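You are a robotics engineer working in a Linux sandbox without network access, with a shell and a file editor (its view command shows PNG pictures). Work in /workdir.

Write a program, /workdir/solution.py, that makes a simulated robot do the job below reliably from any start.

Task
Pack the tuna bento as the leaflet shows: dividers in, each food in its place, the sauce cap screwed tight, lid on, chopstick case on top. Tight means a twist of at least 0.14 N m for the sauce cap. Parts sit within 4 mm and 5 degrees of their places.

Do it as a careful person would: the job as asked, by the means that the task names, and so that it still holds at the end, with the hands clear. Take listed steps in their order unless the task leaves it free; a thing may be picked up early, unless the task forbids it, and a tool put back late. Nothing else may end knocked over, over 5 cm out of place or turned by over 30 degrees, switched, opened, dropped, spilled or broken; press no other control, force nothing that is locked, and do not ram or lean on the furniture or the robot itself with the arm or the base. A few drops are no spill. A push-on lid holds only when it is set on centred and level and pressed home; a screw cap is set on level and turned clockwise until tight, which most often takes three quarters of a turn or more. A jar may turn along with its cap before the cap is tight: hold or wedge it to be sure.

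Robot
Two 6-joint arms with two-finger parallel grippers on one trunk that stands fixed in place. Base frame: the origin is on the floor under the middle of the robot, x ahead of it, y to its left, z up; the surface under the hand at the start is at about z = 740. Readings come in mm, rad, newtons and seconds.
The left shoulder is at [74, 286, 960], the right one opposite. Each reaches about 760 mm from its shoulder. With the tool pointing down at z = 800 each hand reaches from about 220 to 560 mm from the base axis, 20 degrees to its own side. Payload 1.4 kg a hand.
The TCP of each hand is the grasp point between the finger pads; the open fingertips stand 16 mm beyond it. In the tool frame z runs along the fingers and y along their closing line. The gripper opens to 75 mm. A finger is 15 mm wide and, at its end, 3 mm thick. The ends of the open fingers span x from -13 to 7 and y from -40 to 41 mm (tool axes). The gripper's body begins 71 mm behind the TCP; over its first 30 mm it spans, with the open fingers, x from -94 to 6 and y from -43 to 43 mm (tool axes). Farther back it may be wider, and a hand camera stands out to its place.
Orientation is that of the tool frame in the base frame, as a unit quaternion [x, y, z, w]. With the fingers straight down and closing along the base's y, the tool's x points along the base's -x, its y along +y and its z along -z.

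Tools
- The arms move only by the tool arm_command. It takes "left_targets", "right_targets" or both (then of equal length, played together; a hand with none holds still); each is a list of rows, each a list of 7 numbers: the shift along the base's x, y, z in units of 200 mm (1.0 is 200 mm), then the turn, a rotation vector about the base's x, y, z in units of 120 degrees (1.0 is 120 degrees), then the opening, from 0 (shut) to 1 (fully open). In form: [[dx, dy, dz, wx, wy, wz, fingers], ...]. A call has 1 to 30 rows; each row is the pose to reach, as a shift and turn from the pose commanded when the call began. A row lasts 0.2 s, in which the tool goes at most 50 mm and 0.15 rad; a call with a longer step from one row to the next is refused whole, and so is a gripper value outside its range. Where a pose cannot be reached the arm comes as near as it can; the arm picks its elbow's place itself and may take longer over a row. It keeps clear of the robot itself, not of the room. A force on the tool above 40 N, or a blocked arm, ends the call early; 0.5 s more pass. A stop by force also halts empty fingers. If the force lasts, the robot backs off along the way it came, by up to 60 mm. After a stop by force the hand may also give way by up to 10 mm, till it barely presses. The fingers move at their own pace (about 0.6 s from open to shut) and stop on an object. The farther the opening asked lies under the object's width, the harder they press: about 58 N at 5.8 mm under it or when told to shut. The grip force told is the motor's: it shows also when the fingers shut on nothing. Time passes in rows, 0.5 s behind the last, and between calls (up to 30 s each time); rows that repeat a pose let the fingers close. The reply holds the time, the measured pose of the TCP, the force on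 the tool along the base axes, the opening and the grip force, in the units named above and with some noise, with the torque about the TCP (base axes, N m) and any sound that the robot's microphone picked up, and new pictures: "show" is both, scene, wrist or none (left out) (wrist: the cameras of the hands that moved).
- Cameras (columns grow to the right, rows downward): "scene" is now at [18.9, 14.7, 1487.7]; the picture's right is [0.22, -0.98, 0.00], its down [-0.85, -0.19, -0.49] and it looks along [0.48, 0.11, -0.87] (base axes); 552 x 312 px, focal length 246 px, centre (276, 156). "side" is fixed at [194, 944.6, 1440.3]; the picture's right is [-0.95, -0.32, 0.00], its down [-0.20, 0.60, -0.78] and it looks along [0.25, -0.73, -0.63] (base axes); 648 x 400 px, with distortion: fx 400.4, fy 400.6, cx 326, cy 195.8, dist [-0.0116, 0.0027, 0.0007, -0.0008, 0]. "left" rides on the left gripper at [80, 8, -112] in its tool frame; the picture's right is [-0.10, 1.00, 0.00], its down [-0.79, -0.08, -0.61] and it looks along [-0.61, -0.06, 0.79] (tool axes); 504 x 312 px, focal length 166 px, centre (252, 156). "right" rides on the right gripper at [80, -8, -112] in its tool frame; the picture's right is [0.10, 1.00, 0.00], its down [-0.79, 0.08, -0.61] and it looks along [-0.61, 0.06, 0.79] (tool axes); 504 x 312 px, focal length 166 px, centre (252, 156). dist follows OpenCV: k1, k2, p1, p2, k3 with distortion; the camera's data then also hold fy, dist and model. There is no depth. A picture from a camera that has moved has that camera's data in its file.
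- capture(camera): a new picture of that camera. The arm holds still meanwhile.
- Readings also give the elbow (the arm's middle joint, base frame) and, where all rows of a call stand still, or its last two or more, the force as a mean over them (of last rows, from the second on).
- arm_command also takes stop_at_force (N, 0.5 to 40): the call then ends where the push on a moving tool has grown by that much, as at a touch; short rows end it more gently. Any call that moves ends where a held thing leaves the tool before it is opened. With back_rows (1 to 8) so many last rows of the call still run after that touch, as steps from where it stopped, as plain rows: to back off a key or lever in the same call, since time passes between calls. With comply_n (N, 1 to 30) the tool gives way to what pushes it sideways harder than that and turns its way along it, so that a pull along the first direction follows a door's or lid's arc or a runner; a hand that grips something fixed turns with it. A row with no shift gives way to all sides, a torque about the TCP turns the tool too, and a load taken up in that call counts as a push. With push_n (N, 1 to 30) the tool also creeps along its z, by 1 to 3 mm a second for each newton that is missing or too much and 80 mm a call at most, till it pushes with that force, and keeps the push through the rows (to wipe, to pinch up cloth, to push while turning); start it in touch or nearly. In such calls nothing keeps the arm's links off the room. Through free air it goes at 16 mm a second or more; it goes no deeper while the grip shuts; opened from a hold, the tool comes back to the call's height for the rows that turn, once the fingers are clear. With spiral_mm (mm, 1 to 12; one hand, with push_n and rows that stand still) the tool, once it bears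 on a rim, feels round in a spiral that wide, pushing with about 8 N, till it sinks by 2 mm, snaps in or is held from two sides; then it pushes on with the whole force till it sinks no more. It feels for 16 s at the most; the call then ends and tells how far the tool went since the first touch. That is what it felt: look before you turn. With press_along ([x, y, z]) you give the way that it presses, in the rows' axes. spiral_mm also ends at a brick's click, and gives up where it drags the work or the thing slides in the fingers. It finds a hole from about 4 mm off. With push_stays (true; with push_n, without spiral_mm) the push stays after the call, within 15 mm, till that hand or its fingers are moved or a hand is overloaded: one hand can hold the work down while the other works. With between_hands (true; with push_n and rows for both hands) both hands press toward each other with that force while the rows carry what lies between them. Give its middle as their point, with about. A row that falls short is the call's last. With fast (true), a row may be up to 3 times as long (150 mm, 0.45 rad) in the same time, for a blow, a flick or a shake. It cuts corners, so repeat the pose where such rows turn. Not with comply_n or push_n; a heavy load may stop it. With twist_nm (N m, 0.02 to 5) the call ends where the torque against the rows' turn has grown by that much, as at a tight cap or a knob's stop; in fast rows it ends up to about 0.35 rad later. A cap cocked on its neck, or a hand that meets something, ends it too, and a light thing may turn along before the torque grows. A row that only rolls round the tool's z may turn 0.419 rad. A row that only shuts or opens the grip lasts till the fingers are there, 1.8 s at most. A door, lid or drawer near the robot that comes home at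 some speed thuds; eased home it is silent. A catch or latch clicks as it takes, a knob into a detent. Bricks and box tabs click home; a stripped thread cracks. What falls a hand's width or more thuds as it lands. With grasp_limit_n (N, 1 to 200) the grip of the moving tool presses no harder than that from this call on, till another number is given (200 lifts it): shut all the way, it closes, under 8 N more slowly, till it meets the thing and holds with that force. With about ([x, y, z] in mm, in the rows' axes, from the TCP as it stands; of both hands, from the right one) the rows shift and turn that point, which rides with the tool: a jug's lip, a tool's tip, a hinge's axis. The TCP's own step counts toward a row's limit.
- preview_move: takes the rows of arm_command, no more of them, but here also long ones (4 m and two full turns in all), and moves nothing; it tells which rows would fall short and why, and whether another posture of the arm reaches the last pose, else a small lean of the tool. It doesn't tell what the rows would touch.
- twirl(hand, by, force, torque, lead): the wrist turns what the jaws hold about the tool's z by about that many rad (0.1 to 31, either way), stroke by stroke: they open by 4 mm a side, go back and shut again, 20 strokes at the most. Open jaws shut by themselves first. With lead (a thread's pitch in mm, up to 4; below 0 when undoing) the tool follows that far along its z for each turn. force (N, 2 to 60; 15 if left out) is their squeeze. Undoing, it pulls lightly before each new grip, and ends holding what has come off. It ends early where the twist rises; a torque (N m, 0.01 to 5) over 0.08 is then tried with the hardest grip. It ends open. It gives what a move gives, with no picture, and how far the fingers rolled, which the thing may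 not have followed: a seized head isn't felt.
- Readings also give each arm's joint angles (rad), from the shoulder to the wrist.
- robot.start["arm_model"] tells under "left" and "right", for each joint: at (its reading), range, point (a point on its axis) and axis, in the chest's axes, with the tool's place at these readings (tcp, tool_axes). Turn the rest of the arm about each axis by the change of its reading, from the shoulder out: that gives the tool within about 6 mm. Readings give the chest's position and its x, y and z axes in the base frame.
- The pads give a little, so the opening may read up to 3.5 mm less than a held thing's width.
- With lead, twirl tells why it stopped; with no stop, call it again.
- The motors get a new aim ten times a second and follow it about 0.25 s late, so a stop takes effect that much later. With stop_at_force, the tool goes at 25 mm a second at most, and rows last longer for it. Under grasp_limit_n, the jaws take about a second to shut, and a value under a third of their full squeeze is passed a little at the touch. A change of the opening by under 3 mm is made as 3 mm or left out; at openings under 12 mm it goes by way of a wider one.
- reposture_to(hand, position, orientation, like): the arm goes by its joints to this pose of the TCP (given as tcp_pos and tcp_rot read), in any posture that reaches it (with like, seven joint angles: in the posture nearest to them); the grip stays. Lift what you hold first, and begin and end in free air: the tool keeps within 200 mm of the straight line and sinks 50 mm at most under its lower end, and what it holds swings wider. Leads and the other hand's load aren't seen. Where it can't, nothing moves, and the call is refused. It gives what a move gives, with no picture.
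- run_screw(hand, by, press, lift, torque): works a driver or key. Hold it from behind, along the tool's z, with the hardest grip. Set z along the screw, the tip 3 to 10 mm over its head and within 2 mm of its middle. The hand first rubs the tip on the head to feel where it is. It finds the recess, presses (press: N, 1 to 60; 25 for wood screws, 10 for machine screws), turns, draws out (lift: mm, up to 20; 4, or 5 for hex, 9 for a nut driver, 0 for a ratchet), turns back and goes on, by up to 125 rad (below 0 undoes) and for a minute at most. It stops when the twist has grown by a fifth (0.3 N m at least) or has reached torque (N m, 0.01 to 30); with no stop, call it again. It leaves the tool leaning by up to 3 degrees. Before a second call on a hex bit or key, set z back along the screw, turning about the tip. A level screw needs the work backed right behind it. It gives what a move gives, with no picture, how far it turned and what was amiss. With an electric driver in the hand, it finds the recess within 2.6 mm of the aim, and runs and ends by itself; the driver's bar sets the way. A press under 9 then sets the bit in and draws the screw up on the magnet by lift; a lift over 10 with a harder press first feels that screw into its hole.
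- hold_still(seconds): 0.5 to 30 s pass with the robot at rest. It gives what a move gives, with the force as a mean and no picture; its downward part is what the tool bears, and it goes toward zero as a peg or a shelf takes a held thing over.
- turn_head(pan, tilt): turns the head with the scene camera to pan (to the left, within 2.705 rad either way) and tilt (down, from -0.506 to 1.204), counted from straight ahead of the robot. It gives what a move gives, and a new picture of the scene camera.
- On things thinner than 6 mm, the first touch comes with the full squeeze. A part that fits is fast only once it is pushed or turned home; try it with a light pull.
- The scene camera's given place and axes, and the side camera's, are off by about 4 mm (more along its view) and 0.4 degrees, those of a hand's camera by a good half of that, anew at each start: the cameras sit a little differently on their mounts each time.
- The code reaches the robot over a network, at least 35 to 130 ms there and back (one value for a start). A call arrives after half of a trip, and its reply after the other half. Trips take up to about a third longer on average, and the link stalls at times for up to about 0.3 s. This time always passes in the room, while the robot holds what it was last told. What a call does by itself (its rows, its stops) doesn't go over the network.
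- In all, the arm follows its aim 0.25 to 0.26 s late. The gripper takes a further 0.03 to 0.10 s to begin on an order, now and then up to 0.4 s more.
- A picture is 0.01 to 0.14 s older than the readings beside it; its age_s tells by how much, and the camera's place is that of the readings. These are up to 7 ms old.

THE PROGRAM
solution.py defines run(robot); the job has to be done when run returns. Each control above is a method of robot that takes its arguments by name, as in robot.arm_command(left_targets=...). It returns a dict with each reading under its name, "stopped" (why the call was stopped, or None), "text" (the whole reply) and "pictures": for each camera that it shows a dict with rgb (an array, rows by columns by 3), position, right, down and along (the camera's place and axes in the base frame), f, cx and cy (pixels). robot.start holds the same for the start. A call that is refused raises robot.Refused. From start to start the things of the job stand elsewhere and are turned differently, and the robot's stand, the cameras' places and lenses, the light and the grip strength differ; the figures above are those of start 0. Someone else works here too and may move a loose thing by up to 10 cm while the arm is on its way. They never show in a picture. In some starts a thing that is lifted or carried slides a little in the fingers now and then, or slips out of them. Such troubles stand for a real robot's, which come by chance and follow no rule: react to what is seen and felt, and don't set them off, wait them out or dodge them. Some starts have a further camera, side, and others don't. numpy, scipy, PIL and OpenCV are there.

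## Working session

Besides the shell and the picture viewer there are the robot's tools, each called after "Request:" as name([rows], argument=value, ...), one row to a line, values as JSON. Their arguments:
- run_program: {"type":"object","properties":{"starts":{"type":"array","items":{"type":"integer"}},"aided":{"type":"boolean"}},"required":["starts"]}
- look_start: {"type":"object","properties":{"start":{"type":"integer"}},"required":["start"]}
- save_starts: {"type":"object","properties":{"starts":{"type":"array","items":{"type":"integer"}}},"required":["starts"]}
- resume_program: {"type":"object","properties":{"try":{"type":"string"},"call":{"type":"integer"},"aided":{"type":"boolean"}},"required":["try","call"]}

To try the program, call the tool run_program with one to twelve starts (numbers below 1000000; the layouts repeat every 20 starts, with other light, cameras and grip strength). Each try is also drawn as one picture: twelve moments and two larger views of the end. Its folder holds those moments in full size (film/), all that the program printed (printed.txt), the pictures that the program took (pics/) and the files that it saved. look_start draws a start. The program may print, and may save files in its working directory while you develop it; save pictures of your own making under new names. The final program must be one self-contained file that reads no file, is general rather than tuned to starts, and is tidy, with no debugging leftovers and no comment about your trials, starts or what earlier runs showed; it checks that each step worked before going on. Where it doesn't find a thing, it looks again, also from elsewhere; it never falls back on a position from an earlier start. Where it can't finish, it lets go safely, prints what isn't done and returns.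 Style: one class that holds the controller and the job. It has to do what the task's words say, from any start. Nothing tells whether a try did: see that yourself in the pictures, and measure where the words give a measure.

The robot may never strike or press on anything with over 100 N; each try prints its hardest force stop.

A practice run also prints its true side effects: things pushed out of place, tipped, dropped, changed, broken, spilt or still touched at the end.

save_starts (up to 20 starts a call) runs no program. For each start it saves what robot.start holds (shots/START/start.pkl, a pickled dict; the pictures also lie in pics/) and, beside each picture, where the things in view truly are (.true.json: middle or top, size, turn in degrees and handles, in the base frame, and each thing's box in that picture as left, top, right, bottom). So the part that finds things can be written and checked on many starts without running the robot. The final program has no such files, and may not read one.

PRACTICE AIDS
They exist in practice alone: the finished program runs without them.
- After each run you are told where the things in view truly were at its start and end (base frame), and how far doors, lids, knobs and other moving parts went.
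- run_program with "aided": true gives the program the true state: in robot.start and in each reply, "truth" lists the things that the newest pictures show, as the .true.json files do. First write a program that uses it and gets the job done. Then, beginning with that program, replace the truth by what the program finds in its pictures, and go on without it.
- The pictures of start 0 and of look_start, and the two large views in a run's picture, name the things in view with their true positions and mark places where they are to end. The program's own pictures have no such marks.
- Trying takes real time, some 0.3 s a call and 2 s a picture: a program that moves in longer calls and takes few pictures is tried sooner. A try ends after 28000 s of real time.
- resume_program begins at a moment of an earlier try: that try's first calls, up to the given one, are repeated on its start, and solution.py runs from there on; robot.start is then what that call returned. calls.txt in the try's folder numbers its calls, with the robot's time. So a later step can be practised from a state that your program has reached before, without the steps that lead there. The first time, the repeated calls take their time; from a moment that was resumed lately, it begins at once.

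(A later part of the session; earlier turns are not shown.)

View /workdir/tmp/a.png

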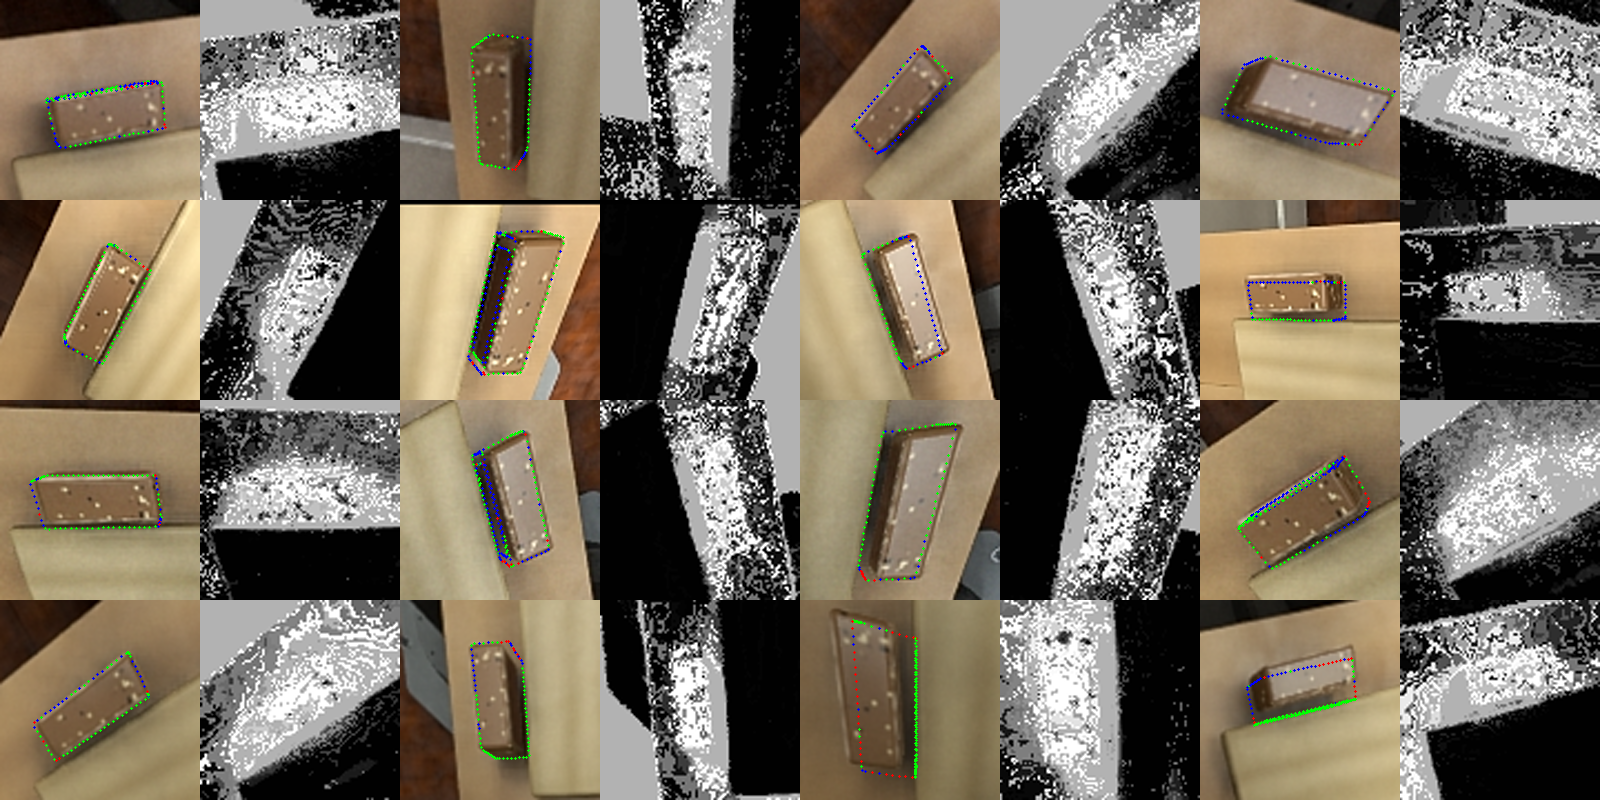

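```bash
cd /workdir; cat src/35_hands.py
```

```text
    def set_room(self, rack):
        """The board, the table, the leaflet and the wall, by the pose of the long divider's place in the rack."""
        rack = shift(*rack[:2, 3], BOARD_Z + 17) @ turn(2, yaw_of(rack))
        self.board = rack @ shift(57.6, 0, -22)
        self.floors = [(self.board, BOARD_HALF, 0), (shift(0, 0, TABLE_Z - 50), np.array([2e3, 2e3, 50]), 0)]
        self.fixtures = [(rack @ shift(x, y, -12), np.array([8.0, 7, 5]), 0)
                         for x, span in ((0, 70), (-38, 49), (-76, 49)) for y in (-span, span)]
        self.leaflet = (rack @ shift(278, 0, -27) @ turn(1, 28 * DEG) @ shift(10, 0, 165), np.array([10.0, 235, 140]), 0)
        self.fixtures += [self.leaflet, (rack @ shift(0, -800, 0), np.array([900.0, 100, 900]), 0),
                          (shift(0, 0, 700), np.array([165.0, 480, 195]), 0)]
        self.fixtures += [(shift(x, y, 900), np.array([radius, radius, height]), radius)
                          for x, y, radius, height in ((60, 300, 75.0, 140), (60, -300, 75.0, 140), (0, 0, 60.0, 700))]

    # ------------------------------------------------------------ choosing grips and spots

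    def crowding(self, tools, widths, thing):
        """How hard it is for the open hand to get to these poses round the thing, and the best openings for it."""
        slack, balls = np.array([[1.5], [4], [7], [10]]), hand_points(0)
        openings = np.minimum(widths + 2 * slack + np.zeros(len(tools)), 75)
        ways = backed(tools, np.array([0, 8, 20, 36])[:, None, None])
        gaps = (distances(carry(ways, opened(balls, openings)), self.solids([thing])) - balls[:, 3]).min(0)
        costs = 0.3 * (5 - gaps.min(-1)).clip(0) + 0.4 * (2.5 - gaps.min(-1)).clip(0) + 0.12 * (15 - gaps[..., -len(BODY_POINTS):].min(-1)).clip(0)
        costs = np.where(np.minimum.accumulate(gaps.min(-1)) > 0.5, costs + 0.08 * (10 - slack), np.inf)[1:]
        return costs.min(0), openings[1 + costs.argmin(0), np.arange(len(tools))]

    def rough_draws(self, hand, thing, anchors, figures):
        """Seeks grips that come at the thing askew, for where it lies at the end of the arm's reach."""
        low = np.array([-0.7, -0.42, -0.55, -1, 0] if thing.shape.small else [-0.7, 0, -0.26, 0, 0])
        high = np.array([1.25, 0.42, 0.55, 1, 1] if thing.shape.small else [0.9, 0, 0.26, 0, 0])
        rows, draws = self.rng.integers(len(anchors), size=4000), self.rng.uniform(low, high, (4000, 5))
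        pose, balls, solids = self.where(thing), hand_points(0, 30), self.solids([thing])
        for step in (0.12, 0.06, 0.03, 0.015, 0.01):
            poses, _, costs = grip_poses(anchors[rows], figures[rows], draws)
            tools = pose @ poses
            q = self.rough_joints(hand, tools)
            short = norm((forward(hand, inverse(hand, tools)) - tools)[:, :3, 3], axis=1)
            short += 25 * np.maximum(0.2 - joint_margin(q), 0.75 - q[:, 2]).clip(0)
            points = carry(tools, opened(balls, figures[rows, 0] + 14))
            costs = costs + 0.5 * short + 0.5 * (4 - (distances(points, solids) - balls[:, 3]).min(1)).clip(0)
            best = np.argsort(costs)[:100]
            rows, draws = np.tile(rows[best], 15), np.tile(draws[best], (15, 1))
            draws[100:] = (draws[100:] + step * (high - low) * self.rng.standard_normal((1400, 5))).clip(low, high)
        return rows[:300], draws[:300]

    def grips(self, hand, thing, rough):
        """The grips that this hand can take on the thing, about in the order of their cost."""
        if thing.holder in SIDE:
            if thing.holder == hand:
                yield SimpleNamespace(held=inv(thing.pose), width=self.arms[hand].width, least=0, cost=0)
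            return
        pose = self.where(thing)
        anchors, figures = handles(thing.kind, pose)
        rows, pitch = grid(np.arange(len(anchors)), PITCHES)
        draws = np.c_[pitch, np.zeros((len(rows), 4))]
        if rough:
            rows, draws = map(np.concatenate, zip((rows, draws), self.rough_draws(hand, thing, anchors, figures)))
        poses, held, least = grip_poses(anchors[rows], figures[rows], draws)
        least += self.awkwardness(hand, pose @ poses) + 2.5 * thing.ambiguous * (figures[rows, 0] > 40)
        least[np.isinf(self.awkwardness(hand, backed(pose @ poses, HOVER)))] = np.inf
        for failed in thing.shunned:
            least += 1.5 * (norm(untwist(inv(failed) @ pose @ poses) / [20, 20, 20, 0.5, 0.5, 0.5], axis=1) < 1)
        order = np.argsort(least)[:np.isfinite(least).sum()]
        for first in range(0, len(order), 50):
            some = order[first:first + 50]
            costs, openings = self.crowding(pose @ poses[some], figures[rows[some], 0] + 14 * abs(draws[some, 1]), thing)
            for k, cost, opening in zip(some, costs, openings):
                if np.isfinite(cost):
                    yield SimpleNamespace(pose=poses[k], held=held[k], width=figures[rows[k], 0], opening=opening,
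                                          least=least[k], cost=least[k] + cost)

    def plan(self, hand, thing, goals, rough=False, bound=np.inf):
        """The cheapest way to take the thing and set it down at one of the poses that goals(grip) offers."""
        best, worst = None, 50 if thing.holder == hand and not thing.shape.small else np.inf
        for grip in islice(self.grips(hand, thing, rough), 600):
            if grip.least >= bound:
                break
            poses, costs = goals(grip)
            tools = poses @ grip.held
            costs = costs + grip.cost + self.awkwardness(hand, tools)
            some = np.argsort(costs)[:min(8, (costs < bound).sum())]
            if len(some):
                costs = (costs[some] + self.crowding(tools[some], grip.width, thing)[0].clip(0, worst)
                         + 0.3 * self.awkwardness(hand, shift(z=HOVER) @ tools[some]))
                if costs.min() < bound:
                    bound = costs.min()
                    best = SimpleNamespace(hand=hand, grip=grip, goal=poses[some[costs.argmin()]], cost=bound)
        return best

    def seats(self, thing):
        """The goals that put the thing in its place in the box.  The cap also has to be turned there."""
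        poses = self.where(self.box) @ thing.place @ turn(2, np.arange(0, 2 * np.pi, thing.shape.period or np.pi / 12))
        free, rate = (0.11, 35) if thing.kind in CAPPED else (0.3 if thing.shape.period else 0.15, 8)

        def goals(grip):
            cramped = thing is self.cap and max(14 - (self.awkwardness('left', poses @ grip.held) < 1).sum(), 0)
            return poses, rate * max(tilt_of(grip.held @ FLIP) - free, 0) + 0.45 * cramped

        return goals

    def stands(self, thing, up):
        """The goals that stand a small thing on the board for the left hand, with this axis of it upward."""
        spots = carry(self.board, np.c_[tuple(grid(np.arange(-138, 139, 12), np.arange(-410, 411, 12), [5]))])
        room = distances(spots + [0, 0, 6], self.solids([thing], floor=False))
        costs = (norm(spots[:, :2] - [60, 300], axis=1) - 400).clip(0) / 60 + (48 - room).clip(0) / 8
        costs += (55 - distances(spots, [(self.where(self.box), self.box.shape.half + 20, 0)])).clip(0) / 10
        costs = np.where(room > 32, costs, np.inf)
        if thing.holder != 'left':
            costs += (norm(spots[:, :2] - [60, -300], axis=1) - 440).clip(0) / 80
        chosen = []
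        while len(chosen) < 14 and np.isfinite(costs.min()):
            chosen.append(np.r_[spots[costs.argmin()], costs.min()])
            costs[norm(spots - chosen[-1][:3], axis=1) < 35] = np.inf
        x, y, z, costs = np.reshape(chosen, (-1, 4)).T[..., None]
        heading, incline, pitch = grid(np.arange(18) * np.pi / 9, [0, -0.3, 0.3][:3 if thing.ambiguous else 1], PITCHES)
        tools, corners = turn(2, heading) @ turn(0, incline) @ turn(1, pitch) @ FLIP, corner_points(thing.shape)

        def goals(grip):
            turns = tools @ inv(grip.held)
            turns[:, :3, 3] = 0
            lean = np.arccos((turns[:, 2, :3] @ up).clip(-1, 1))
            some = lean < np.where(incline, 0.15, 0.42)
            poses = shift(x, y, z - carry(turns[some], corners)[..., 2].min(1)) @ turns[some]
            return poses.reshape(-1, 4, 4), (costs + (6 * lean + abs(incline))[some]).ravel()

        return goals

    def flat_poses(self, thing, ys):
        """Poses in which a large thing lies level with the board, about the left arm."""
        x, y, yaw = grid(np.arange(-175, 171, 15), ys, np.arange(12) * np.pi / 12)
        return self.board @ shift(x, y, 5 + thing.shape.half[2]) @ turn(2, yaw)

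    def footprint(self, thing, poses):
        x, y, z = thing.shape.half
        return carry(poses, np.c_[tuple(grid(np.linspace(-x, x, 13), np.linspace(-y, y, int(y / 10) + 2), [7 - z]))])

    def sidings(self, thing, taken, gone=()):
        """Poses in which the lid or the case lies safely out of the way, and their costs.  taken holds further
        things with the poses that they are to have; those that are gone don't count where they are now."""
        poses = self.flat_poses(thing, np.arange(-150, 640, 15))
        far = norm(poses[:, :2, 3] - [60, 300], axis=1)
        corners = carry(poses, corner_points(thing.shape, 999))
        local, beyond = carry(inv(self.board), corners), self.beyond_board(corners).max(1)
        on_table = (local[..., 1].min(1) > BOARD_HALF[1] + 8) & (local[..., 1].max(1) < 730)
        on_board = (beyond < -4) | (self.beyond_board(poses[:, :3, 3]) < -45)
        costs = (far - 450).clip(0) / 60 + 0.7 * (on_board & (beyond > 0))
        poses[on_table, 2, 3] += TABLE_Z - BOARD_Z
        keep = (on_table & (local[..., 0].min(1) > -178) | on_board) & (far < 620)
        solids = self.solids([thing, *gone], floor=False) + [(pose, other.shape.half, 0) for other, pose in taken]
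        room = distances(self.footprint(thing, poses[keep]), solids).min(1)
        return poses[keep][room > 12], (costs[keep] + (30 - room).clip(0) / 12)[room > 12]

    def clearing(self, berth, things):
        """What it costs to get these things out of the way of a box at this pose, and where they would go."""
        cost, taken = 0, [(self.box, berth)]
        for k, thing in enumerate(things):
            poses, costs = self.sidings(thing, taken, things[:k])
            if not len(poses):
                return np.inf, taken
            cost, taken = cost + costs.min(), taken + [(thing, poses[costs.argmin()])]
        return cost, taken

    def box_costs(self, poses):
        """How hard it would be for the left hand to fill a box at these poses."""
        u, v, heading = np.array([(u, v, heading) for v in (-43, 43) for u, heading in (
            (-99, 0), (-63, np.pi), (63, 0), (99, np.pi))]).T
        tools = poses[:, None, None] @ shift(u, v) @ turn(2, heading) @ turn(1, np.array([[0], [0.2], [-0.2]])) @ FLIP
        costs = self.awkwardness('left', tools) + [[0], [0.5], [0.5]]
        across = poses[:, None, None] @ shift([-40, 40], 0, 13) @ turn(2, np.array([[1], [-1]]) * np.pi / 2) @ FLIP
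        costs = np.c_[costs.min(1), self.awkwardness('left', across).min(1)].clip(0, 8)
        return 2 * costs.mean(1) + costs.max(1)

    # ------------------------------------------------------------ taking and setting down

    def confirm(self, view, thing):
        """Observes the thing, allowing for a small shift if it isn't where it was."""
        if self.observe(view, thing):
            return True
        before, size = self.cov.copy(), thing.shape.half.max()
        if thing.holder in SIDE:
            self.cov[np.ix_(thing.rows, thing.rows)] += 25 * self.arms[thing.holder].sliding
        else:
            flat = thing.shape.small or self.beyond_board(carry(self.where(thing), corner_points(thing.shape, 60))).max() < 0
            self.loosen(thing, 5, *(0, 0) if flat else (2, 2 / size), 4 / size)
        if self.observe(view, thing):
            return True
        self.cov = before
        return False

    def mistrust(self, thing):
        """Something is amiss at this thing: it is to be looked at anew, and so is what may have got next to it."""
        for other in self.known():
            near = norm((self.where(other) - self.where(thing))[:3, 3]) < 150
            other.doubtful = other.doubtful or other is thing or near and other.shape.small and other.holder is None

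    def obscure(self, thing, hand):
        """A red divider doesn't show against the box's red lining, and the fingers hide too much of a food that they hold."""
        if thing.kind.endswith('divider'):
            return self.in_box(carry(self.where(thing), corner_points(thing.shape, 60))).any()
        return thing.holder == hand and thing.shape.small and thing.kind not in CAPPED

    def look(self, hand, needed=(), others=()):
        """Takes a picture in which the needed things have to be seen; the others are observed if they show."""
        view = self.picture(hand)
        for thing in others:
            if self.obscure(thing, hand):
                continue
            if thing.holder == hand or self.shown(view, thing) > 0.4:
                self.confirm(view, thing)
        for thing in needed:
            if not self.confirm(view, thing):
                thing.doubtful = True
                raise RuntimeError(f'the {thing.kind} is not where it was')
        return view

    def look_round(self, view, point, without):
        """Checks on the small things near this point."""
        for thing in self.known(without):
            loose = thing.holder not in SIDE and (not thing.seated or thing is self.pot)
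            if thing.shape.small and loose and norm(self.where(thing)[:2, 3] - point[:2]) < 85:
                if self.shown(view, thing) > 0.85 and not self.confirm(view, thing) and thing.holder is None:
                    thing.doubtful = True

    def aim(self, hand, target, watch, tolerance=FINE, looks=3):
        """Brings the tool to target(), looking anew at the watched things after each move."""
        self.look(hand, others=watch)
        for _ in range(looks):
            if abs(self.miss(hand, target()) / tolerance).max() < 1.2:
                break
            self.settle(hand, target(), tolerance)
            self.look(hand, others=watch)

    def reach(self, hand, tool, opening=None):
        self.use(hand)
        if not self.travel(hand, self.joints_for(hand, tool), opening):
            raise RuntimeError(f'the {hand} hand finds no free way')

    def approach(self, hand, tool, speed=50):
        if not self.slide(hand, tool, speed):
            raise RuntimeError(f'the {hand} hand was stopped on its way')

    def withdraw(self, hand, distance=HOVER):
        if not self.slide(hand, backed(self.tool(hand), distance)):
            self.slide(hand, backed(self.tool(hand), distance / 2) @ shift(z=-distance / 2))

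    def fingers(self, hand, opening, **options):
        arm = self.arms[hand]
        if arm.command is None:
            self.regain_command(hand)
        self.play(hand, [arm.command] * 3, opening, **options)
        return arm.width

    def grasp(self, hand, thing, grip):
        """Closes on the thing; its pose is from now on kept in the tool's frame."""
        arm, askew = self.arms[hand], abs(untwist(inv(grip.pose) @ grip.held)[3:])
        width = self.fingers(hand, 0, grasp_limit_n=SQUEEZE.get(thing.kind, SOFT_SQUEEZE))
        give = 5 if thing.kind in SQUEEZE else 9
        if not max(grip.width - give, 0.8) < width < grip.width + 3.5 + 25 * askew.sum():
            self.fingers(hand, grip.opening)
            self.mistrust(thing)
            raise RuntimeError(f'the fingers did not close on the {thing.kind} as they should')
        slip = untwist(inv(self.tool(hand)) @ self.where(thing) @ grip.pose) * [1, 0, 1, 0, 1, 0]
        pose = twist(slip) @ inv(grip.held)
        lever = np.eye(6)
        lever[:3, 3:] = np.cross(pose[:3, 3], np.eye(3))
        lever = np.kron(np.eye(2), pose[:3, :3].T) @ lever
        size = max(thing.shape.half.max(), 25)
        wobble = np.array([0.5 / size + 0.005, 1.2 / size, 0.3 / size]) + 0.7 * askew
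        cov, arm.sliding = (lever @ np.diag(np.square(spreads)) @ lever.T
                            for spreads in ([0.8, 0.4, 0.9, *wobble], [0.4, 0.1, 1.0, 0.002, 0.9 / size, 0.002]))
        for each in (cov, arm.sliding) * (not thing.shape.period):
            each[5], each[:, 5] = 0, 0
        self.assume(thing, self.tool(hand) @ pose, cov, hand)
        arm.hold = max(0.55 * grip.width if grip.width > 10 else 0, 0.7)
        if thing.kind == 'rice ball' and askew.sum() >= 0.1:
            thing.ambiguous = True
        if thing.ambiguous and grip.width < 40:
            self.gauge(thing, grip, askew.sum() < 0.1)
        thing.tumbled, thing.seated, thing.shunned = False, False, []

    def gauge(self, thing, grip, straight_on):
        """A thing that looks the same on its side is then narrower between the pads.  One that is held by its
        corners is wider; it is taken to be rolled a little, so that it gets set down off that edge."""
        arm, roll = self.arms[thing.holder], np.eye(4)
        width = arm.width + 0.25 * arm.squeeze
        if width > 2 * thing.shape.half[0] + 2:
            roll = turn(1, 0.3)
        elif straight_on:
            thing.ambiguous = False
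            roll = turn(1, np.pi / 2 * ((width < NARROW[thing.kind]) != (grip.width < NARROW[thing.kind])))
        axes, cov = np.kron(np.eye(2), roll[:3, :3]), self.cov[np.ix_(thing.rows, thing.rows)]
        self.assume(thing, self.where(thing) @ roll, axes.T @ cov @ axes, thing.holder)
        arm.sliding = axes.T @ arm.sliding @ axes

    def find_end(self, hand, divider):
        """Looks straight down on a divider's end, which tells where it is along its length."""
        eye = (inv(self.where(divider)) @ self.tool(hand) @ CAMERA_MOUNT[hand])[0, 3]
        way = self.where(divider)[:3, 0] * (np.sign(eye) * (divider.shape.half[0] + 8) - eye)
        self.slide(hand, shift(*way) @ self.tool(hand))
        view = self.look(hand, [divider])
        off = lengthwise(view, divider.shape, inv(self.camera(view)) @ self.where(divider))
        if abs(off) > 2:
            divider.pose = divider.pose @ shift(off)
            self.cov[divider.rows[0], divider.rows[0]] += 6

    def take(self, thing, way):
        """Comes down on the thing and closes the fingers on it."""
        hand, grip = way.hand, way.grip
        at = lambda up: backed(self.where(thing) @ grip.pose, up)
        by_box = thing is not self.box and distances(at(0)[:3, 3], [(self.where(self.box), self.box.shape.half, 0)]) < 59
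        watch = [self.box] * bool(by_box) + [thing]
        self.reach(hand, at(HOVER), grip.opening)
        fresh, self.examined = self.examined is thing, None
        view = self.look(hand, [thing] * (not fresh), watch if fresh else watch[:-1])
        self.look_round(view, self.where(thing)[:3, 3], [thing])
        if thing in self.dividers:
            self.find_end(hand, thing)
        if np.isinf(self.crowding(at(0)[None], grip.width, thing)[0] + self.awkwardness(hand, at(0))):
            raise RuntimeError(f'the {thing.kind} has to be taken another way')
        thing.shunned.append(at(0))
        top = carry(self.where(thing), corner_points(thing.shape))[:, 2].max()
        near = min(top + 7 - (at(0) @ [0, 0, 16, 1])[2], HOVER - 10)
        self.approach(hand, at(near))
        self.aim(hand, lambda: at(near), watch, FINE * max(1, (grip.opening - grip.width) / 9))
        self.approach(hand, at(0), 40)
        self.aim(hand, lambda: at(0), watch, FINE * 1.3, 1)
        if norm(self.miss(hand, at(0))[:3]) > 6:
            self.mistrust(thing)
            raise RuntimeError(f'the fingers do not get round the {thing.kind}')
        thing.origin = self.where(thing)
        self.grasp(hand, thing, grip)

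    def pick(self, thing, way):
        if thing.holder != way.hand:
            self.take(thing, way)
            self.withdraw(way.hand, HOVER + 25 * (thing is self.box))
            self.arms[way.hand].lifted = self.tool(way.hand)
            if not self.obscure(thing, way.hand):
                self.look_at_load(way.hand)

    def look_at_load(self, hand, needed=()):
        """Things may slide in the fingers on the way: sees anew how the held one lies."""
        thing = self.held(hand)
        self.cov[np.ix_(thing.rows, thing.rows)] += self.arms[hand].sliding
        return self.look(hand, needed, [thing])

    def over(self, hand, goal, holder, up):
        """The tool's pose that holds its load this far over a goal, given in the holder's frame."""
        return self.frame(holder) @ shift(z=up) @ goal @ inv(self.held(hand).pose)

    def release(self, hand, goal, holder, sideways):
        """Lets go of the load, which is taken to come to rest level at about the goal, and draws back."""
        thing, arm = self.held(hand), self.arms[hand]
        cost, opening = self.crowding(self.tool(hand)[None] @ shift(z=-2), arm.width, thing)
        goal, size = self.frame(holder) @ goal, thing.shape.half.max()
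        level, height = levelled(thing.shape, goal)
        pose = shift(*self.where(thing)[:2, 3], carry(goal, corner_points(thing.shape))[:, 2].min() + height)
        pose = pose @ turn(2, yaw_of(self.where(thing) @ inv(goal))) @ shift(*-level[:3, 3]) @ level
        self.assume(thing, pose, self.spread(thing, pose, sideways, 0.5, min(0.6 / size, 0.01), sideways / size), holder)
        if holder == 'box':
            self.loosen(self.box, 0.5, 0, 0, 0.004)
        self.fingers(hand, opening[0] if np.isfinite(cost[0]) else arm.width + 7)
        self.withdraw(hand)

    def set_down(self, hand, goal):
        """Sets the load down on the board or the table."""
        thing = self.held(hand)
        self.reach(hand, self.over(hand, goal, None, HOVER + 25 * (thing is self.box)))
        self.take_bearings(self.look_at_load(hand))
        if thing is self.box:
            goal = shift(*0.7 * (goal - self.where(thing))[:2, 3]) @ goal
        self.approach(hand, self.over(hand, goal, None, 8))
        if thing is not self.box:
            self.settle(hand, self.over(hand, goal, None, 8), FINE * [3, 3, 1.3, 3, 3, 3])
        self.approach(hand, self.over(hand, goal, None, -3 * (thing is self.box)), 25)
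        self.leave(hand, goal)

    def leave(self, hand, goal):
        """Lets go of the load on the board or the table, and sees that it stays there."""
        thing = self.held(hand)
        self.release(hand, goal, None, 4)
        if not thing.shape.small:
            pose = self.where(thing)
            self.assume(thing, *self.resting(thing, pose, thing.shape.half[2])[0])
        thing.doubtful = thing.tumbled = not self.confirm(self.picture(hand), thing)
```

```bash
cd /workdir; sed -n 1,290p src/40_job.py
```

```text
    # ------------------------------------------------------------ putting things in their places

    def sits(self, thing):
        return thing.seated and not thing.doubtful

    def misfit(self, thing):
        """How far a thing in the box is from its place: sideways, in height, and by tilt or turn in degrees."""
        off = inv(thing.place) @ thing.pose
        turned = abs(wrap(yaw_of(off), thing.shape.period)) if thing.shape.period else 0
        return np.array([norm(off[:2, 3]), abs(off[2, 3]), max(tilt_of(off), turned) / DEG])

    def overhead(self, thing):
        """The tool's pose that has the camera straight over the thing, and shows it and most of the box."""
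        heading, pitch, height = grid(np.arange(24) * np.pi / 12, [0.15, 0.35], [222, 250])
        tools = (shift(*self.where(thing)[:2, 3], BOARD_Z + height + 20 * (thing is self.case))
                 @ turn(2, heading) @ turn(1, pitch) @ FLIP @ shift(*-CAMERA_MOUNT['left'][:3, 3]))
        rim = carry(self.where(self.box), corner_points(self.box.shape, 20))
        shows = in_sight('left', tools, rim[rim[:, 2] > BOARD_Z + 30]).mean(1)
        if thing is self.case:
            shows += 2 * in_sight('left', tools, carry(self.where(thing), corner_points(thing.shape, 60))).all(1)
        way = abs(self.rough_joints('left', tools) - self.arms['left'].q) @ [1, 1, 1, 1, 1, 0.3]
        costs = self.awkwardness('left', tools) + 0.4 * way - 3 * shows
        return tools[np.argmin(costs + (15 - self.clearance(tools, self.bulk('left', 75))).clip(0))]

    def inspect(self, things):
        """Looks straight down on each of these things in the box, and judges whether it is in its place.

        One that was found there before is judged a little more mildly.
        """
        for thing in things:
            self.reach('left', self.overhead(thing), 75)
            view = self.look('left', [self.box])
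            flat = self.where(self.box) @ shift(*thing.pose[:2, 3], thing.place[2, 3]) @ turn(2, yaw_of(thing.pose))
            seen, contrast = centre_on(view, thing.shape, inv(self.camera(view)) @ flat)
            if contrast > 0.115 and thing.kind not in ('pot', 'case'):
                self.assume(thing, self.camera(view) @ seen, self.spread(thing, flat, 0.4, 0.3, 0.005, 0.012), 'box')
            else:
                self.loosen(thing, 2, 2.5 if thing is self.case else 0.3, 0.01, 1.5 / thing.shape.half.max())
                thing.doubtful = thing.tumbled = not self.confirm(view, thing)
            limits = [6, 3, 6] if thing.kind == 'pot' else [3.3, 5.5, 3.9] if thing.seated else [2.8, 5.5, 3.2]
            thing.seated = (self.misfit(thing) < limits).all()

    def leeway(self, thing, goal, reach, heights):
        """The goal, shifted along the box by up to this much to where the thing has most room on its way down."""
        steps = np.linspace(-reach, reach, 17)
        poses = self.where(self.box) @ shift(steps, 0, np.array(heights)[:, None]) @ goal
        room = distances(carry(poses, corner_points(thing.shape)), self.solids([thing], floor=False)).min((0, 2))
        return shift(steps[np.argmax(np.minimum(room, 9) - 0.1 * abs(steps))]) @ goal

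    def come_over(self, thing, goal, up, tolerance=FINE):
        """Brings the load to this height over its goal in the box, and aims it there."""
        self.reach('left', self.over('left', goal, 'box', max(up + 10, 62)))
        view = self.look_at_load('left', [self.box])
        self.look_round(view, (self.where(self.box) @ goal)[:3, 3], [thing])
        self.approach('left', self.over('left', goal, 'box', up))
        self.aim('left', lambda: self.over('left', goal, 'box', up), [self.box, thing], tolerance)

    def lay_in(self, thing, goal):
        """Sets a food, a cup or the pot on the floor of the box.  One that touches down early has slid in the fingers."""
        self.come_over(thing, self.leeway(thing, goal, 8, [8, 25, 42]), 40, FINE * [1, 1, 2, 1.5, 1.5, 1])
        self.approach('left', self.over('left', self.leeway(thing, goal, 8, [8, 25]), 'box', 9), 35)
        goal = self.leeway(thing, goal, 0.8, [8])
        self.look('left', others=[self.box])
        height = lambda: (self.where(thing) - self.where(self.box) @ goal)[2, 3]
        if height() < 14:
            self.approach('left', self.over('left', goal, 'box', 2.5), 20)
        if height() > 12:
            thing.pose = inv(self.tool('left')) @ shift(z=-9) @ self.where(thing)
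            self.withdraw('left')
            self.stand(thing)
            raise RuntimeError(f'the {thing.kind} does not get down to its place')
        up = height() if height() > 6 else 2.5
        self.aim('left', lambda: self.over('left', goal, 'box', up), [self.box], FINE * [0.9, 0.9, 1.5, 1.3, 1.3, 1])
        self.release('left', goal, 'box', 2)
        self.inspect([thing] + [other for other in self.packed if other.shape.small and self.sits(other)
                                and norm((other.place - thing.place)[:2, 3]) < 45])

    def offsets(self, thing, goal):
        """How far each corner of the load is from where it would be at the goal, along the goal's axes."""
        self.look_at_load('left', [self.box])
        corners = corner_points(thing.shape)
        return carry(inv(self.where(self.box) @ goal) @ self.where(thing), corners) - corners

    def work_in(self, divider, goal, up):
        """Lowers the divider to this height over its goal, or pushes it home if that is below 0.
        Where it catches on a rib, both its ends are wiggled under a light push."""
        self.approach('left', self.over('left', goal, 'box', up), 25)
        for width in (4, 7, 10, None):
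            top = self.offsets(divider, goal)[:, 2].max()
            if top < max(up + 5, 3.5):
                return
            if width is None:
                raise RuntimeError(f'the {divider.kind} does not go in')
            along, one, other = width * np.sin(np.outer([2, 1, 1.5], np.linspace(0, 4 * np.pi, 37)))
            poses = goal @ shift(along / 3, (one + other) / 2) @ turn(2, (one - other) / (2 * divider.shape.half[0]))
            self.follow('left', self.joints_for('left', self.over('left', poses, 'box', top - 9)))
            self.loosen(self.box, 1.5, 0, 0, 0.015)
            self.approach('left', self.over('left', goal, 'box', up), 25)

    def slot_in(self, divider, goal):
        if self.obscure(divider, 'left'):
            self.reach('left', shift(z=30) @ self.arms['left'].lifted)
            self.look_at_load('left')
        self.come_over(divider, goal, 52)
        self.approach('left', self.over('left', goal, 'box', 38), 25)
        self.aim('left', lambda: self.over('left', goal, 'box', 38), [self.box], FINE * [0.8, 0.6, 1, 1, 0.6, 0.4])
        for up in (20, 6, -16):
            self.work_in(divider, goal, up)
        self.approach('left', self.over('left', goal, 'box', 0), 25)
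        if abs(self.offsets(divider, goal)[:, 1]).max() > 4.5:
            raise RuntimeError(f'the {divider.kind} stands beside its slot')
        self.release('left', goal, 'box', 1)
        self.assume(divider, self.where(self.box) @ goal, np.diag(FINE**2) / 4, 'box')
        divider.seated = True
        if all(each.seated for each in self.dividers):
            self.box.kind, self.box.shape = 'divided box', SHAPES['divided box']

    def press_on(self, lid, goal):
        """The lid hides the rim and fits closely: one corner is hooked in first and draws the box into line."""
        corner, hinge = np.array([118.6, 83.1, -5]), unit(np.array([-118.6, 83.1, 0]))

        def hooked(tilt, along, up):
            pose = goal @ shift(*corner + [along, along, 0]) @ twist(np.r_[0, 0, 0, tilt * hinge]) @ shift(*-corner)
            return self.over('left', pose, 'box', up)

        self.reach('left', self.over('left', goal @ shift(-80 * np.sign(lid.pose[0, 0])), 'box', 62))
        self.look_at_load('left', [self.box])
        self.come_over(lid, goal, 55, FINE * 2)
        self.approach('left', hooked(0.07, -3, 14))
        self.settle('left', hooked(0.07, -3, 14), FINE * [0.8, 0.8, 1, 0.5, 0.4, 0.4])
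        for step in ((0.07, -3, -1), (0.07, 4, -1), (0, 4, -2), (0, 0, -6)):
            self.approach('left', hooked(*step), 15)
        self.play('left', [self.arms['left'].command] * 25, push_n=28, press_along=[0, 0, -1])
        self.regain_command('left')
        if (inv(self.where(self.box) @ goal) @ self.where(lid))[2, 3] > 2.5:
            raise RuntimeError('the lid does not go home')
        self.release('left', goal, 'box', 1)
        for thing in self.things:
            if thing.holder == 'box':
                thing.pose, thing.holder, thing.ignored = None, None, True
        self.box.kind, self.box.shape, self.packed = 'closed box', SHAPES['closed box'], []
        self.loosen(self.box, 3, 0, 0, 0.02)
        self.look('left', [self.box])

    def lay_on(self, case, goal):
        """One long edge of the case goes in between the rails first, and leans on one of them while the rest follows."""
        def rolled(angle, aside, up):
            pose = goal @ shift(0, side * (11 + aside), -9) @ turn(0, -side * angle) @ shift(0, -side * 11, 9)
            return self.over('left', pose, 'box', up)

        side = np.sign((inv(self.where(self.box) @ goal) @ [60, 300, 960, 1])[1])
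        self.come_over(case, goal, 26, FINE * 2)
        self.approach('left', rolled(0.25, -3.5, 17), 30)
        self.aim('left', lambda: rolled(0.25, -3.5, 17), [self.box], FINE * [1, 1.2, 1.2, 1.5, 0.7, 0.7], 2)
        for step in ((0.25, -3.5, 6.5), (0.25, 3, 6.5), (0, 3, 5), (0, 0, 1)):
            self.approach('left', rolled(*step), 15)
        self.release('left', goal, 'box', 1.5)
        self.inspect([case])

    # ------------------------------------------------------------ the sauce cap

    def stroke(self, goal):
        """The cap's poses, clockwise, through the longest turn that the wrist can make at this goal."""
        goals = shift(*goal[:3, 3]) @ turn(2, np.arange(0, 2 * np.pi, 0.1))
        tools = self.over('left', goals, 'box', 0)
        costs, roll = self.awkwardness('left', tools), inverse('left', tools)[:, 5]
        easy = [k for k in np.argsort(-roll) if costs[k] < max(1.6, costs.min() + 1)]
        arc = max(np.split(easy, np.flatnonzero(np.diff(roll[easy]) < -0.3) + 1), key=len)
        if len(arc) < 8:
            raise RuntimeError('the wrist cannot turn the cap there')
        return goals[arc]

    def sees_pot(self, goal):
        """Holds the cap over its goal, so that the camera looks past it, and tells whether the pot stands below."""
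        self.reach('left', self.over('left', goal, 'box', 62) @ shift(x=-25))
        view = self.look_at_load('left', [self.box])
        for spread in (2, 7):
            self.loosen(self.pot, spread)
            if self.confirm(view, self.pot):
                return True
        return False

    def set_on(self, arc):
        """Hooks the cap's skirt over the neck on one side, draws the pot into line with it, and levels it.
        Returns a short piece of the arc that begins there."""
        def hooked(tilt, aside, up):
            pose = shift(*(self.pot.pose - arc[0])[:2, 3]) @ arc[first] @ heading
            return self.over('left', pose @ shift(0, side * aside) @ turn(0, -side * tilt) @ inv(heading), 'box', up)

        heading = turn(2, yaw_of(inv(self.cap.pose) @ FLIP))
        first, side = grid(np.arange(max(len(arc) - 17, 1)), [-1, 1])
        tools = np.array([hooked(0.25, 5.5, 16), hooked(0.25, 5.5, 0), hooked(0, -5, -3)])
        hand = carry(tools, hand_points(self.arms['left'].width)[:, :3])
        room = distances(hand, self.solids([self.cap, self.pot])).min((0, 2))
        best = np.argmin(self.awkwardness('left', tools).max(0) + 0.4 * (9 - room).clip(0) + 0.01 * first)
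        first, side = first[best], side[best]
        self.reach('left', self.over('left', arc[first], 'box', 45))
        self.approach('left', hooked(0.25, 5.5, 16))
        self.aim('left', lambda: hooked(0.25, 5.5, 9), [self.box], FINE * [1, 1, 1, 2, 2, 3])
        for step in ((0.25, 5.5, 0), (0.25, -1, 0), (0, -1, -5)):
            self.approach('left', hooked(*step), 15)
        return arc[first:first + 18]

    def turn_down(self, arc):
        """Turns what the left hand holds along the arc, pressing so that the pot doesn't turn along too soon."""
        self.approach('left', self.over('left', arc[0], 'box', -22), 40)
        self.follow('left', self.joints_for('left', self.over('left', arc, 'box', -22)))
        self.approach('left', self.over('left', arc[-1], 'box', -3))
        self.withdraw('left', 65)

    def reshape_pot(self, kind):
        """The pot counts as one thing with its cap while that is on it."""
        pot = self.pot
        rise = shift(z=SHAPES[kind].half[2] - pot.shape.half[2])
        pot.kind, pot.shape, pot.place = kind, SHAPES[kind], pot.place @ rise

    def close_pot(self):
        """Fetches the cap and turns it onto the pot's thread.  It has caught once the pot comes up with it."""
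        cap, pot = self.cap, self.pot
        cap.place = shift(z=19.3) @ pot.place
        if self.fetch(cap) is None:
            return
        arc = self.stroke(cap.place)
        if self.sees_pot(arc[0]):
            self.capping = pot.seated = self.misfit(pot)[0] < 14
            if pot.seated:
                self.turn_down(self.set_on(arc))
        elif self.capping:
            self.reshape_pot('closed pot')
            self.assume(pot, self.where(cap) @ shift(z=-12), self.cov[np.ix_(cap.rows, cap.rows)], 'left')
            cap.pose, cap.holder, cap.ignored = None, None, True
            self.capping = pot.seated = False
            self.reach('left', self.over('left', shift(z=-12) @ arc[0], 'box', 45))
            self.turn_down(shift(z=-12) @ arc)
        else:
            pot.doubtful = True

    def cap_came_off(self):
        cap, pot = self.cap, self.pot
        self.assume(cap, self.where(pot) @ shift(z=12), self.cov[np.ix_(pot.rows, pot.rows)], 'left')
        self.reshape_pot('pot')
        self.assume(pot, self.where(self.box) @ pot.place, np.diag(FINE**2), 'box')
        pot.doubtful = pot.tumbled = True
        raise RuntimeError('the pot does not hang on the cap')

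    def seal_pot(self):
        """One step towards having the pot in its place with the cap tight; True once it is so."""
        if self.pot.kind == 'closed pot' and not self.tight:
            self.tight = self.tighten()
        elif self.fill() and not self.tight:
            self.close_pot()
        return self.tight and all(map(self.sits, self.packed))

    def tighten(self):
        """Lifts the pot by its cap; the right hand holds it while the left one twists.  True once the cap is tight."""
        pot = self.pot
        if self.fetch(pot) is None:
            return False
        self.reach('left', forward('left', SHOWING))
        self.look_at_load('left')
        axis = shift(z=-12) @ turn(2, yaw_of(inv(pot.pose) @ FLIP)) @ FLIP
        body = self.where(pot) @ axis
        turned = lambda angle: body @ turn(2, angle) @ inv(axis) @ inv(pot.pose)
        grip = lambda back, lower=0: (self.where(pot) @ axis @ turn(2, -0.9) @ turn(1, -np.pi / 2)
                                      @ shift(2.5 + lower, 0, -9 - back))
        self.approach('left', turned(-0.8))
        self.travel('right', self.joints_for('right', grip(130)), 62)
        try:
            for back, lower in ((60, 0), (30, 0), (0, 0), (0, 3), (0, 6)):
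                self.approach('right', grip(back, lower))
                self.aim('right', lambda: grip(back, lower), [pot], FINE * (1.3 + back / 30), 2)
                if not back and self.hold_pot():
                    return self.twist_tight(turned)
            raise RuntimeError('the right hand does not find the pot under the cap')
        finally:
            self.fingers('right', 62)
            self.slide('right', self.tool('right') @ shift(z=-130), 90)

    def hold_pot(self):
        """Closes the right hand on the pot.  It opens again if it meets the cap, which is wider."""
        width = self.fingers('right', 0, grasp_limit_n=30)
        if width < 5:
            self.cap_came_off()
        if not 30 < width < 35.9:
            self.fingers('right', 62)
        return 30 < width < 35.9

    def twist_tight(self, turned):
        """Twists stroke by stroke, till the torque has stopped the wrist twice at about the same angle."""
        stops = 0
```

```bash
cd /workdir; sed -n 291,600p src/40_job.py
```

```text
        for _ in range(14):
            start = untwist(inv(turned(0)) @ self.tool('left'))[5]
            path = self.joints_for('left', turned(np.arange(start + 0.02, 0.1, 0.02)[:28]))
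            stopped = not self.follow('left', path, twist_nm=TIGHT)
            now = untwist(inv(turned(0)) @ self.tool('left'))[5]
            stops = stops + 1 if stopped and (not stops or now - start < 0.2) else int(stopped)
            if stops == 2:
                return True
            if now > -0.3:
                self.fingers('right', 50)
                self.approach('left', turned(-0.8))
                if not self.hold_pot():
                    break
        return False

    # ------------------------------------------------------------ getting things within reach

    def stand(self, thing):
        """Moves a small thing to the board near the left hand: upright if that can be done, else half way there or
        as it lies.  Returns whether a hand could take it."""
        upward = lambda: resting_frame(thing.shape, self.where(thing))[:3, 2]
        aims = [(np.eye(3)[2], False, 0)] + [(np.eye(3)[0], False, 0)] * bool(upward()[2] < -0.5)
        best, bound = None, 22
        for up, rough, extra in aims + [(upward(), True, 1 if upward()[2] > 0.5 else 6)]:
            goals = self.stands(thing, up)
            for hand in SIDE if bound > 4 or not rough else ():
                way = self.plan(hand, thing, goals, rough, bound - extra)
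                if way is not None:
                    best, bound = (way, up), way.cost + extra
        if best is not None:
            way, up = best
            self.pick(thing, way)
            ways = [self.plan(way.hand, thing, self.stands(thing, each)) for each in (up, upward())]
            self.set_down(way.hand, (ways[0] or ways[1] or way).goal)
        return best is not None

    def stage(self, thing):
        """Brings a small thing within easy reach, or else a neighbour that is in the hand's way."""
        apart = lambda other: norm((self.where(other) - self.where(thing))[:3, 3])
        loose = [other for other in self.known([thing]) if other.shape.small and not other.seated and apart(other) < 80]
        if not any(self.stand(each) for each in [thing] + sorted(loose, key=apart)):
            thing.doubtful = thing.holder not in SIDE
            raise RuntimeError(f'no hand can take the {thing.kind}')

    def unload(self, hand):
        """Puts down what the hand holds at a free spot, or else where it was taken."""
        thing = self.held(hand)
        if thing is None or thing.shape.small and self.stand(thing):
            return
        way = None
        if not (thing.shape.small or thing is self.box):
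            poses, costs = self.sidings(thing, [])
            way = self.plan(hand, thing, either_way(poses, costs))
        self.set_down(hand, thing.origin if way is None else way.goal)

    def shove(self, thing, poses, costs):
        """Carries a large thing to one of these poses."""
        goals = either_way(poses, costs)
        way = self.plan('left', thing, goals, True)
        if way is None:
            thing.doubtful = thing.holder not in SIDE
            raise RuntimeError(f'the {thing.kind} cannot be moved')
        self.pick(thing, way)
        self.set_down('left', (self.plan('left', thing, goals) or way).goal)

    def place_box(self):
        """One step towards having the box where the left hand reaches all of it; True once it is there."""
        self.unload('left')
        self.clear_doubts([self.box, self.lid, self.case])
        poses = self.flat_poses(self.box, np.arange(-150, 360, 15))
        poses = np.r_[[self.where(self.box)], poses[norm(poses[:, :2, 3] - [60, 300], axis=1) < 490]]
        points, movable = self.footprint(self.box, poses), [self.lid, self.case]
        room = distances(points, self.solids([self.box] + movable, floor=False)).min(1)
        in_way = np.array([distances(points, [(self.where(thing), thing.shape.half, 0)]).min(1) < 10 for thing in movable])
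        costs = self.box_costs(poses) + (self.beyond_board(points).max(1) + 5).clip(0) / 12
        costs[0], in_way[:, 0] = costs[0] - 1.2, False
        costs[1:] += (np.where(room > 22, (35 - room).clip(0) / 15, np.inf) + [1.0, 0.6] @ in_way)[1:]
        options = []
        for k in np.argsort(costs)[:25]:
            if all(costs[k] < option[0] for option in options):
                extra, taken = self.clearing(poses[k], [thing for thing, hit in zip(movable, in_way[:, k]) if hit])
                options.append((costs[k] + 0.4 * extra, k, taken))
        _, best, taken = min(options, key=lambda option: option[0])
        if len(taken) > 1:
            thing, _ = taken.pop(1)
            self.shove(thing, *self.sidings(thing, taken))
        elif best:
            good = (costs < costs[best] + 0.5) & ~in_way.any(0) & (np.arange(len(poses)) > 0)
            self.shove(self.box, poses[good], 3 * (costs[good] - costs[best]))
        self.box_cost = self.box_costs(poses[best][None])[0]
        return not best

    def drag_box(self):
        """Slides the box with its contents back into easier reach, if there is a free way."""
        box, start = self.box, self.where(self.box)
        x, y, yaw = grid(np.arange(-120, 121, 15), np.arange(-120, 121, 15), np.arange(-4, 5) * 0.2)
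        on_way = lambda share, k: shift(share * x[k], share * y[k]) @ start @ turn(2, share * yaw[k])
        poses, solids = on_way(1, slice(None)), self.solids([box], floor=False)
        costs = self.box_costs(poses) + (self.beyond_board(self.footprint(box, poses)).max(1) + 5).clip(0) / 12
        costs += 0.004 * np.hypot(x, y) + 0.5 * abs(yaw)
        now = self.box_costs(start[None])[0]
        some = np.flatnonzero(costs < now - 0.5)
        needed = min(distances(self.footprint(box, start), solids).min() - 1, 12)
        for share in (1, 0.75, 0.5, 0.25):
            some = some[distances(self.footprint(box, on_way(share, some)), solids).min(1) > needed]
        way = self.plan('left', box, lambda grip: (poses[some], 3 * costs[some]), True) if len(some) else None
        if way is not None:
            self.take(box, way)
            self.slide('left', self.over('left', way.goal, None, 1), 30)
            self.leave('left', way.goal)
        self.box_cost = self.box_costs(self.where(box)[None])[0]

    def face_fan(self):
        """Turns the box's frame so that its front is the wall with the gold fan."""
        x, z = grid(np.r_[-12:13:4, -60:-39:4, 40:61:4], np.arange(-2, 11, 3))
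        towards = np.sign((inv(self.box.pose) @ [60, 300, 0, 1])[1])
        points = carry(self.box.pose, np.c_[x, np.full(len(x), 88.5 * towards), z])
        tools, shows = self.outlooks('left', points, (810, 930), 30000)
        eyes = (tools @ CAMERA_MOUNT['left'])[:, :3, 3]
        rays = eyes - points.mean(0)
        worth = shows.all(1) * towards * (rays @ self.box.pose[:3, 1]) / norm(rays, axis=1)**2
        for k in np.argsort(-worth)[:min(60, (worth > 0).sum())]:
            clear = self.clearance(tools[k], self.bulk('left', 75)) > 20
            if clear and not hidden(eyes[k], points, self.blocks(without=[self.box])).any():
                self.reach('left', tools[k], 75)
                view = self.look('left', [self.box])
                pixels = project(view, carry(inv(self.camera(view)), points))
                if look_up(view, pixels)[1].mean() > 0.9:
                    gold = cv2.remap(view.colour, *pixels.T[:, None].astype(np.float32), cv2.INTER_LINEAR)[0, :, 1]
                    fan = np.median(gold[abs(x) < 20]) - np.median(gold[abs(x) > 20]) > 25
                    self.front = turn(2, np.pi * (fan == (towards > 0)))
                    return True
        return False

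    # ------------------------------------------------------------ the job

    def clear_doubts(self, needed):
        """Finds the needed things, and then whatever else the hands might run into unawares."""
        for thing in needed:
            self.locate(thing)
        for thing in self.things:
            if not thing.ignored:
                with suppress(RuntimeError):
                    self.locate(thing)

    def fetch(self, thing):
        """Takes the thing with the left hand, fit for its place; or else brings it nearer and returns None."""
        for hand in SIDE:
            if self.held(hand) is not thing:
                self.unload(hand)
        self.clear_doubts([self.box, thing])
        strayed = self.box.shape.lined and self.box_costs(self.where(self.box)[None])[0] > self.box_cost + 1.5
        if strayed and (thing.shape.small or thing.holder != 'left'):
            self.unload('left')
            return self.drag_box()
        bound = (2.5 if thing is self.lid else 5) + 3 * max(thing.tries - thing.shape.small, 0)
        way = self.plan('left', thing, self.seats(thing), not thing.shape.small, bound)
        thing.tries += way is None
        if way is not None and not thing.ambiguous:
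            self.pick(thing, way)
            thing.tries = 0
            return inv(self.where(self.box)) @ (self.plan('left', thing, self.seats(thing)) or way).goal
        if thing.shape.small:
            self.stage(thing)
        elif thing.holder == 'left' or thing not in self.dividers:
            self.shove(thing, *self.sidings(thing, []))
        return None

    def fill(self):
        """One step for the first of the things packed so far that isn't in its place; True once they all are."""
        self.clear_doubts([self.box] + self.packed)
        thing = next((thing for thing in self.packed if not self.sits(thing)), None)
        loose = thing and thing.holder == 'box' and not thing.ambiguous and (thing.shape.small or thing is self.case)
        if loose and (self.misfit(thing) < [7, 4, 10]).all():
            self.unload('left')
            self.inspect([thing])
        goal = self.fetch(thing) if thing and not self.sits(thing) else None
        if goal is not None:
            fit = {'long divider': self.slot_in, 'short divider': self.slot_in, 'lid': self.press_on, 'case': self.lay_on}
            fit.get(thing.kind, self.lay_in)(thing, goal)
        return all(map(self.sits, self.packed))

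    def attempt(self, name, step, *arguments):
        """Repeats a step until it reports success, backing off after each setback."""
        for _ in range(20):
            try:
                if step(*arguments):
                    return
            except RuntimeError as setback:
                print(f'{name}: {setback}')
                self.back_off()
        raise RuntimeError(f'{name} did not succeed')

    def back_off(self):
        """Lifts the hands off the work.  A large thing may have swung in the fingers, so it is lifted further."""
        for hand in SIDE:
            thing = self.held(hand)
            large = thing is not None and not thing.shape.small
            if self.tool(hand)[2, 3] < BOARD_Z + 85 + 30 * large:
                with suppress(RuntimeError):
                    self.withdraw(hand, HOVER + 35 * large)
                if large:
                    self.cov[np.ix_(thing.rows, thing.rows)] += 16 * self.arms[hand].sliding

    def pack(self, kind):
        """Puts all things of a kind in their places, the nearest first."""
        for x, y, yaw in PLACES[kind]:
            free = [thing for thing in self.things if thing.kind == kind and thing.place is None]
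            thing = max(free, key=lambda thing: -1e3 if thing.pose is None else self.where(thing)[1, 3] - self.where(thing)[0, 3])
            z = LID_Z if thing is self.lid else self.box_level() - BOARD_Z - 27.5 + thing.shape.half[2]
            thing.place = self.front @ shift(x, y, z) @ turn(2, yaw * DEG)
            self.packed.append(thing)
            self.attempt(f'placing the {kind}', self.fill)

    def check_over(self):
        self.inspect([thing for thing in self.packed if thing.shape.small and self.sits(thing)])
        return self.fill()

    def steps(self):
        """The leaflet's steps, each with what it achieves."""
        def packing(*kinds):
            return lambda: [self.pack(kind) for kind in kinds]

        return [('finding the things', self.survey),
                ('setting the box ready', lambda: self.attempt('moving the box', self.place_box)),
                ('fitting the dividers', packing('long divider', 'short divider')),
                ('finding the front of the box', lambda: self.attempt('looking for the fan', self.face_fan)),
                ('filling the back row', packing('tuna', 'omelette', 'rice ball')),
                ('filling the front row', packing('ginger cup', 'bean cup', 'roll', 'pot')),
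                ('screwing the cap tight', lambda: self.attempt('sealing the pot', self.seal_pot)),
                ('checking the filling', lambda: self.attempt('checking the filling', self.check_over)),
                ('pressing the lid on', packing('lid')),
                ('laying the chopstick case on top', packing('case'))]

    def clear_hands(self):
        """Puts down whatever is held and takes both hands away from the work."""
        for hand in SIDE:
            with suppress(RuntimeError, self.robot.Refused):
                self.unload(hand)
            with suppress(RuntimeError, self.robot.Refused):
                self.back_off()
                self.travel(hand, PARKED[hand], 75)

    def work(self):
        steps = self.steps()
        try:
            while steps:
                steps[0][1]()
                steps.pop(0)
            print('The bento is packed.')
        except Exception as trouble:
            print(f'Giving up: {trouble}. Not done: ' + '; '.join(name for name, _ in steps) + '.')
        self.clear_hands()
```

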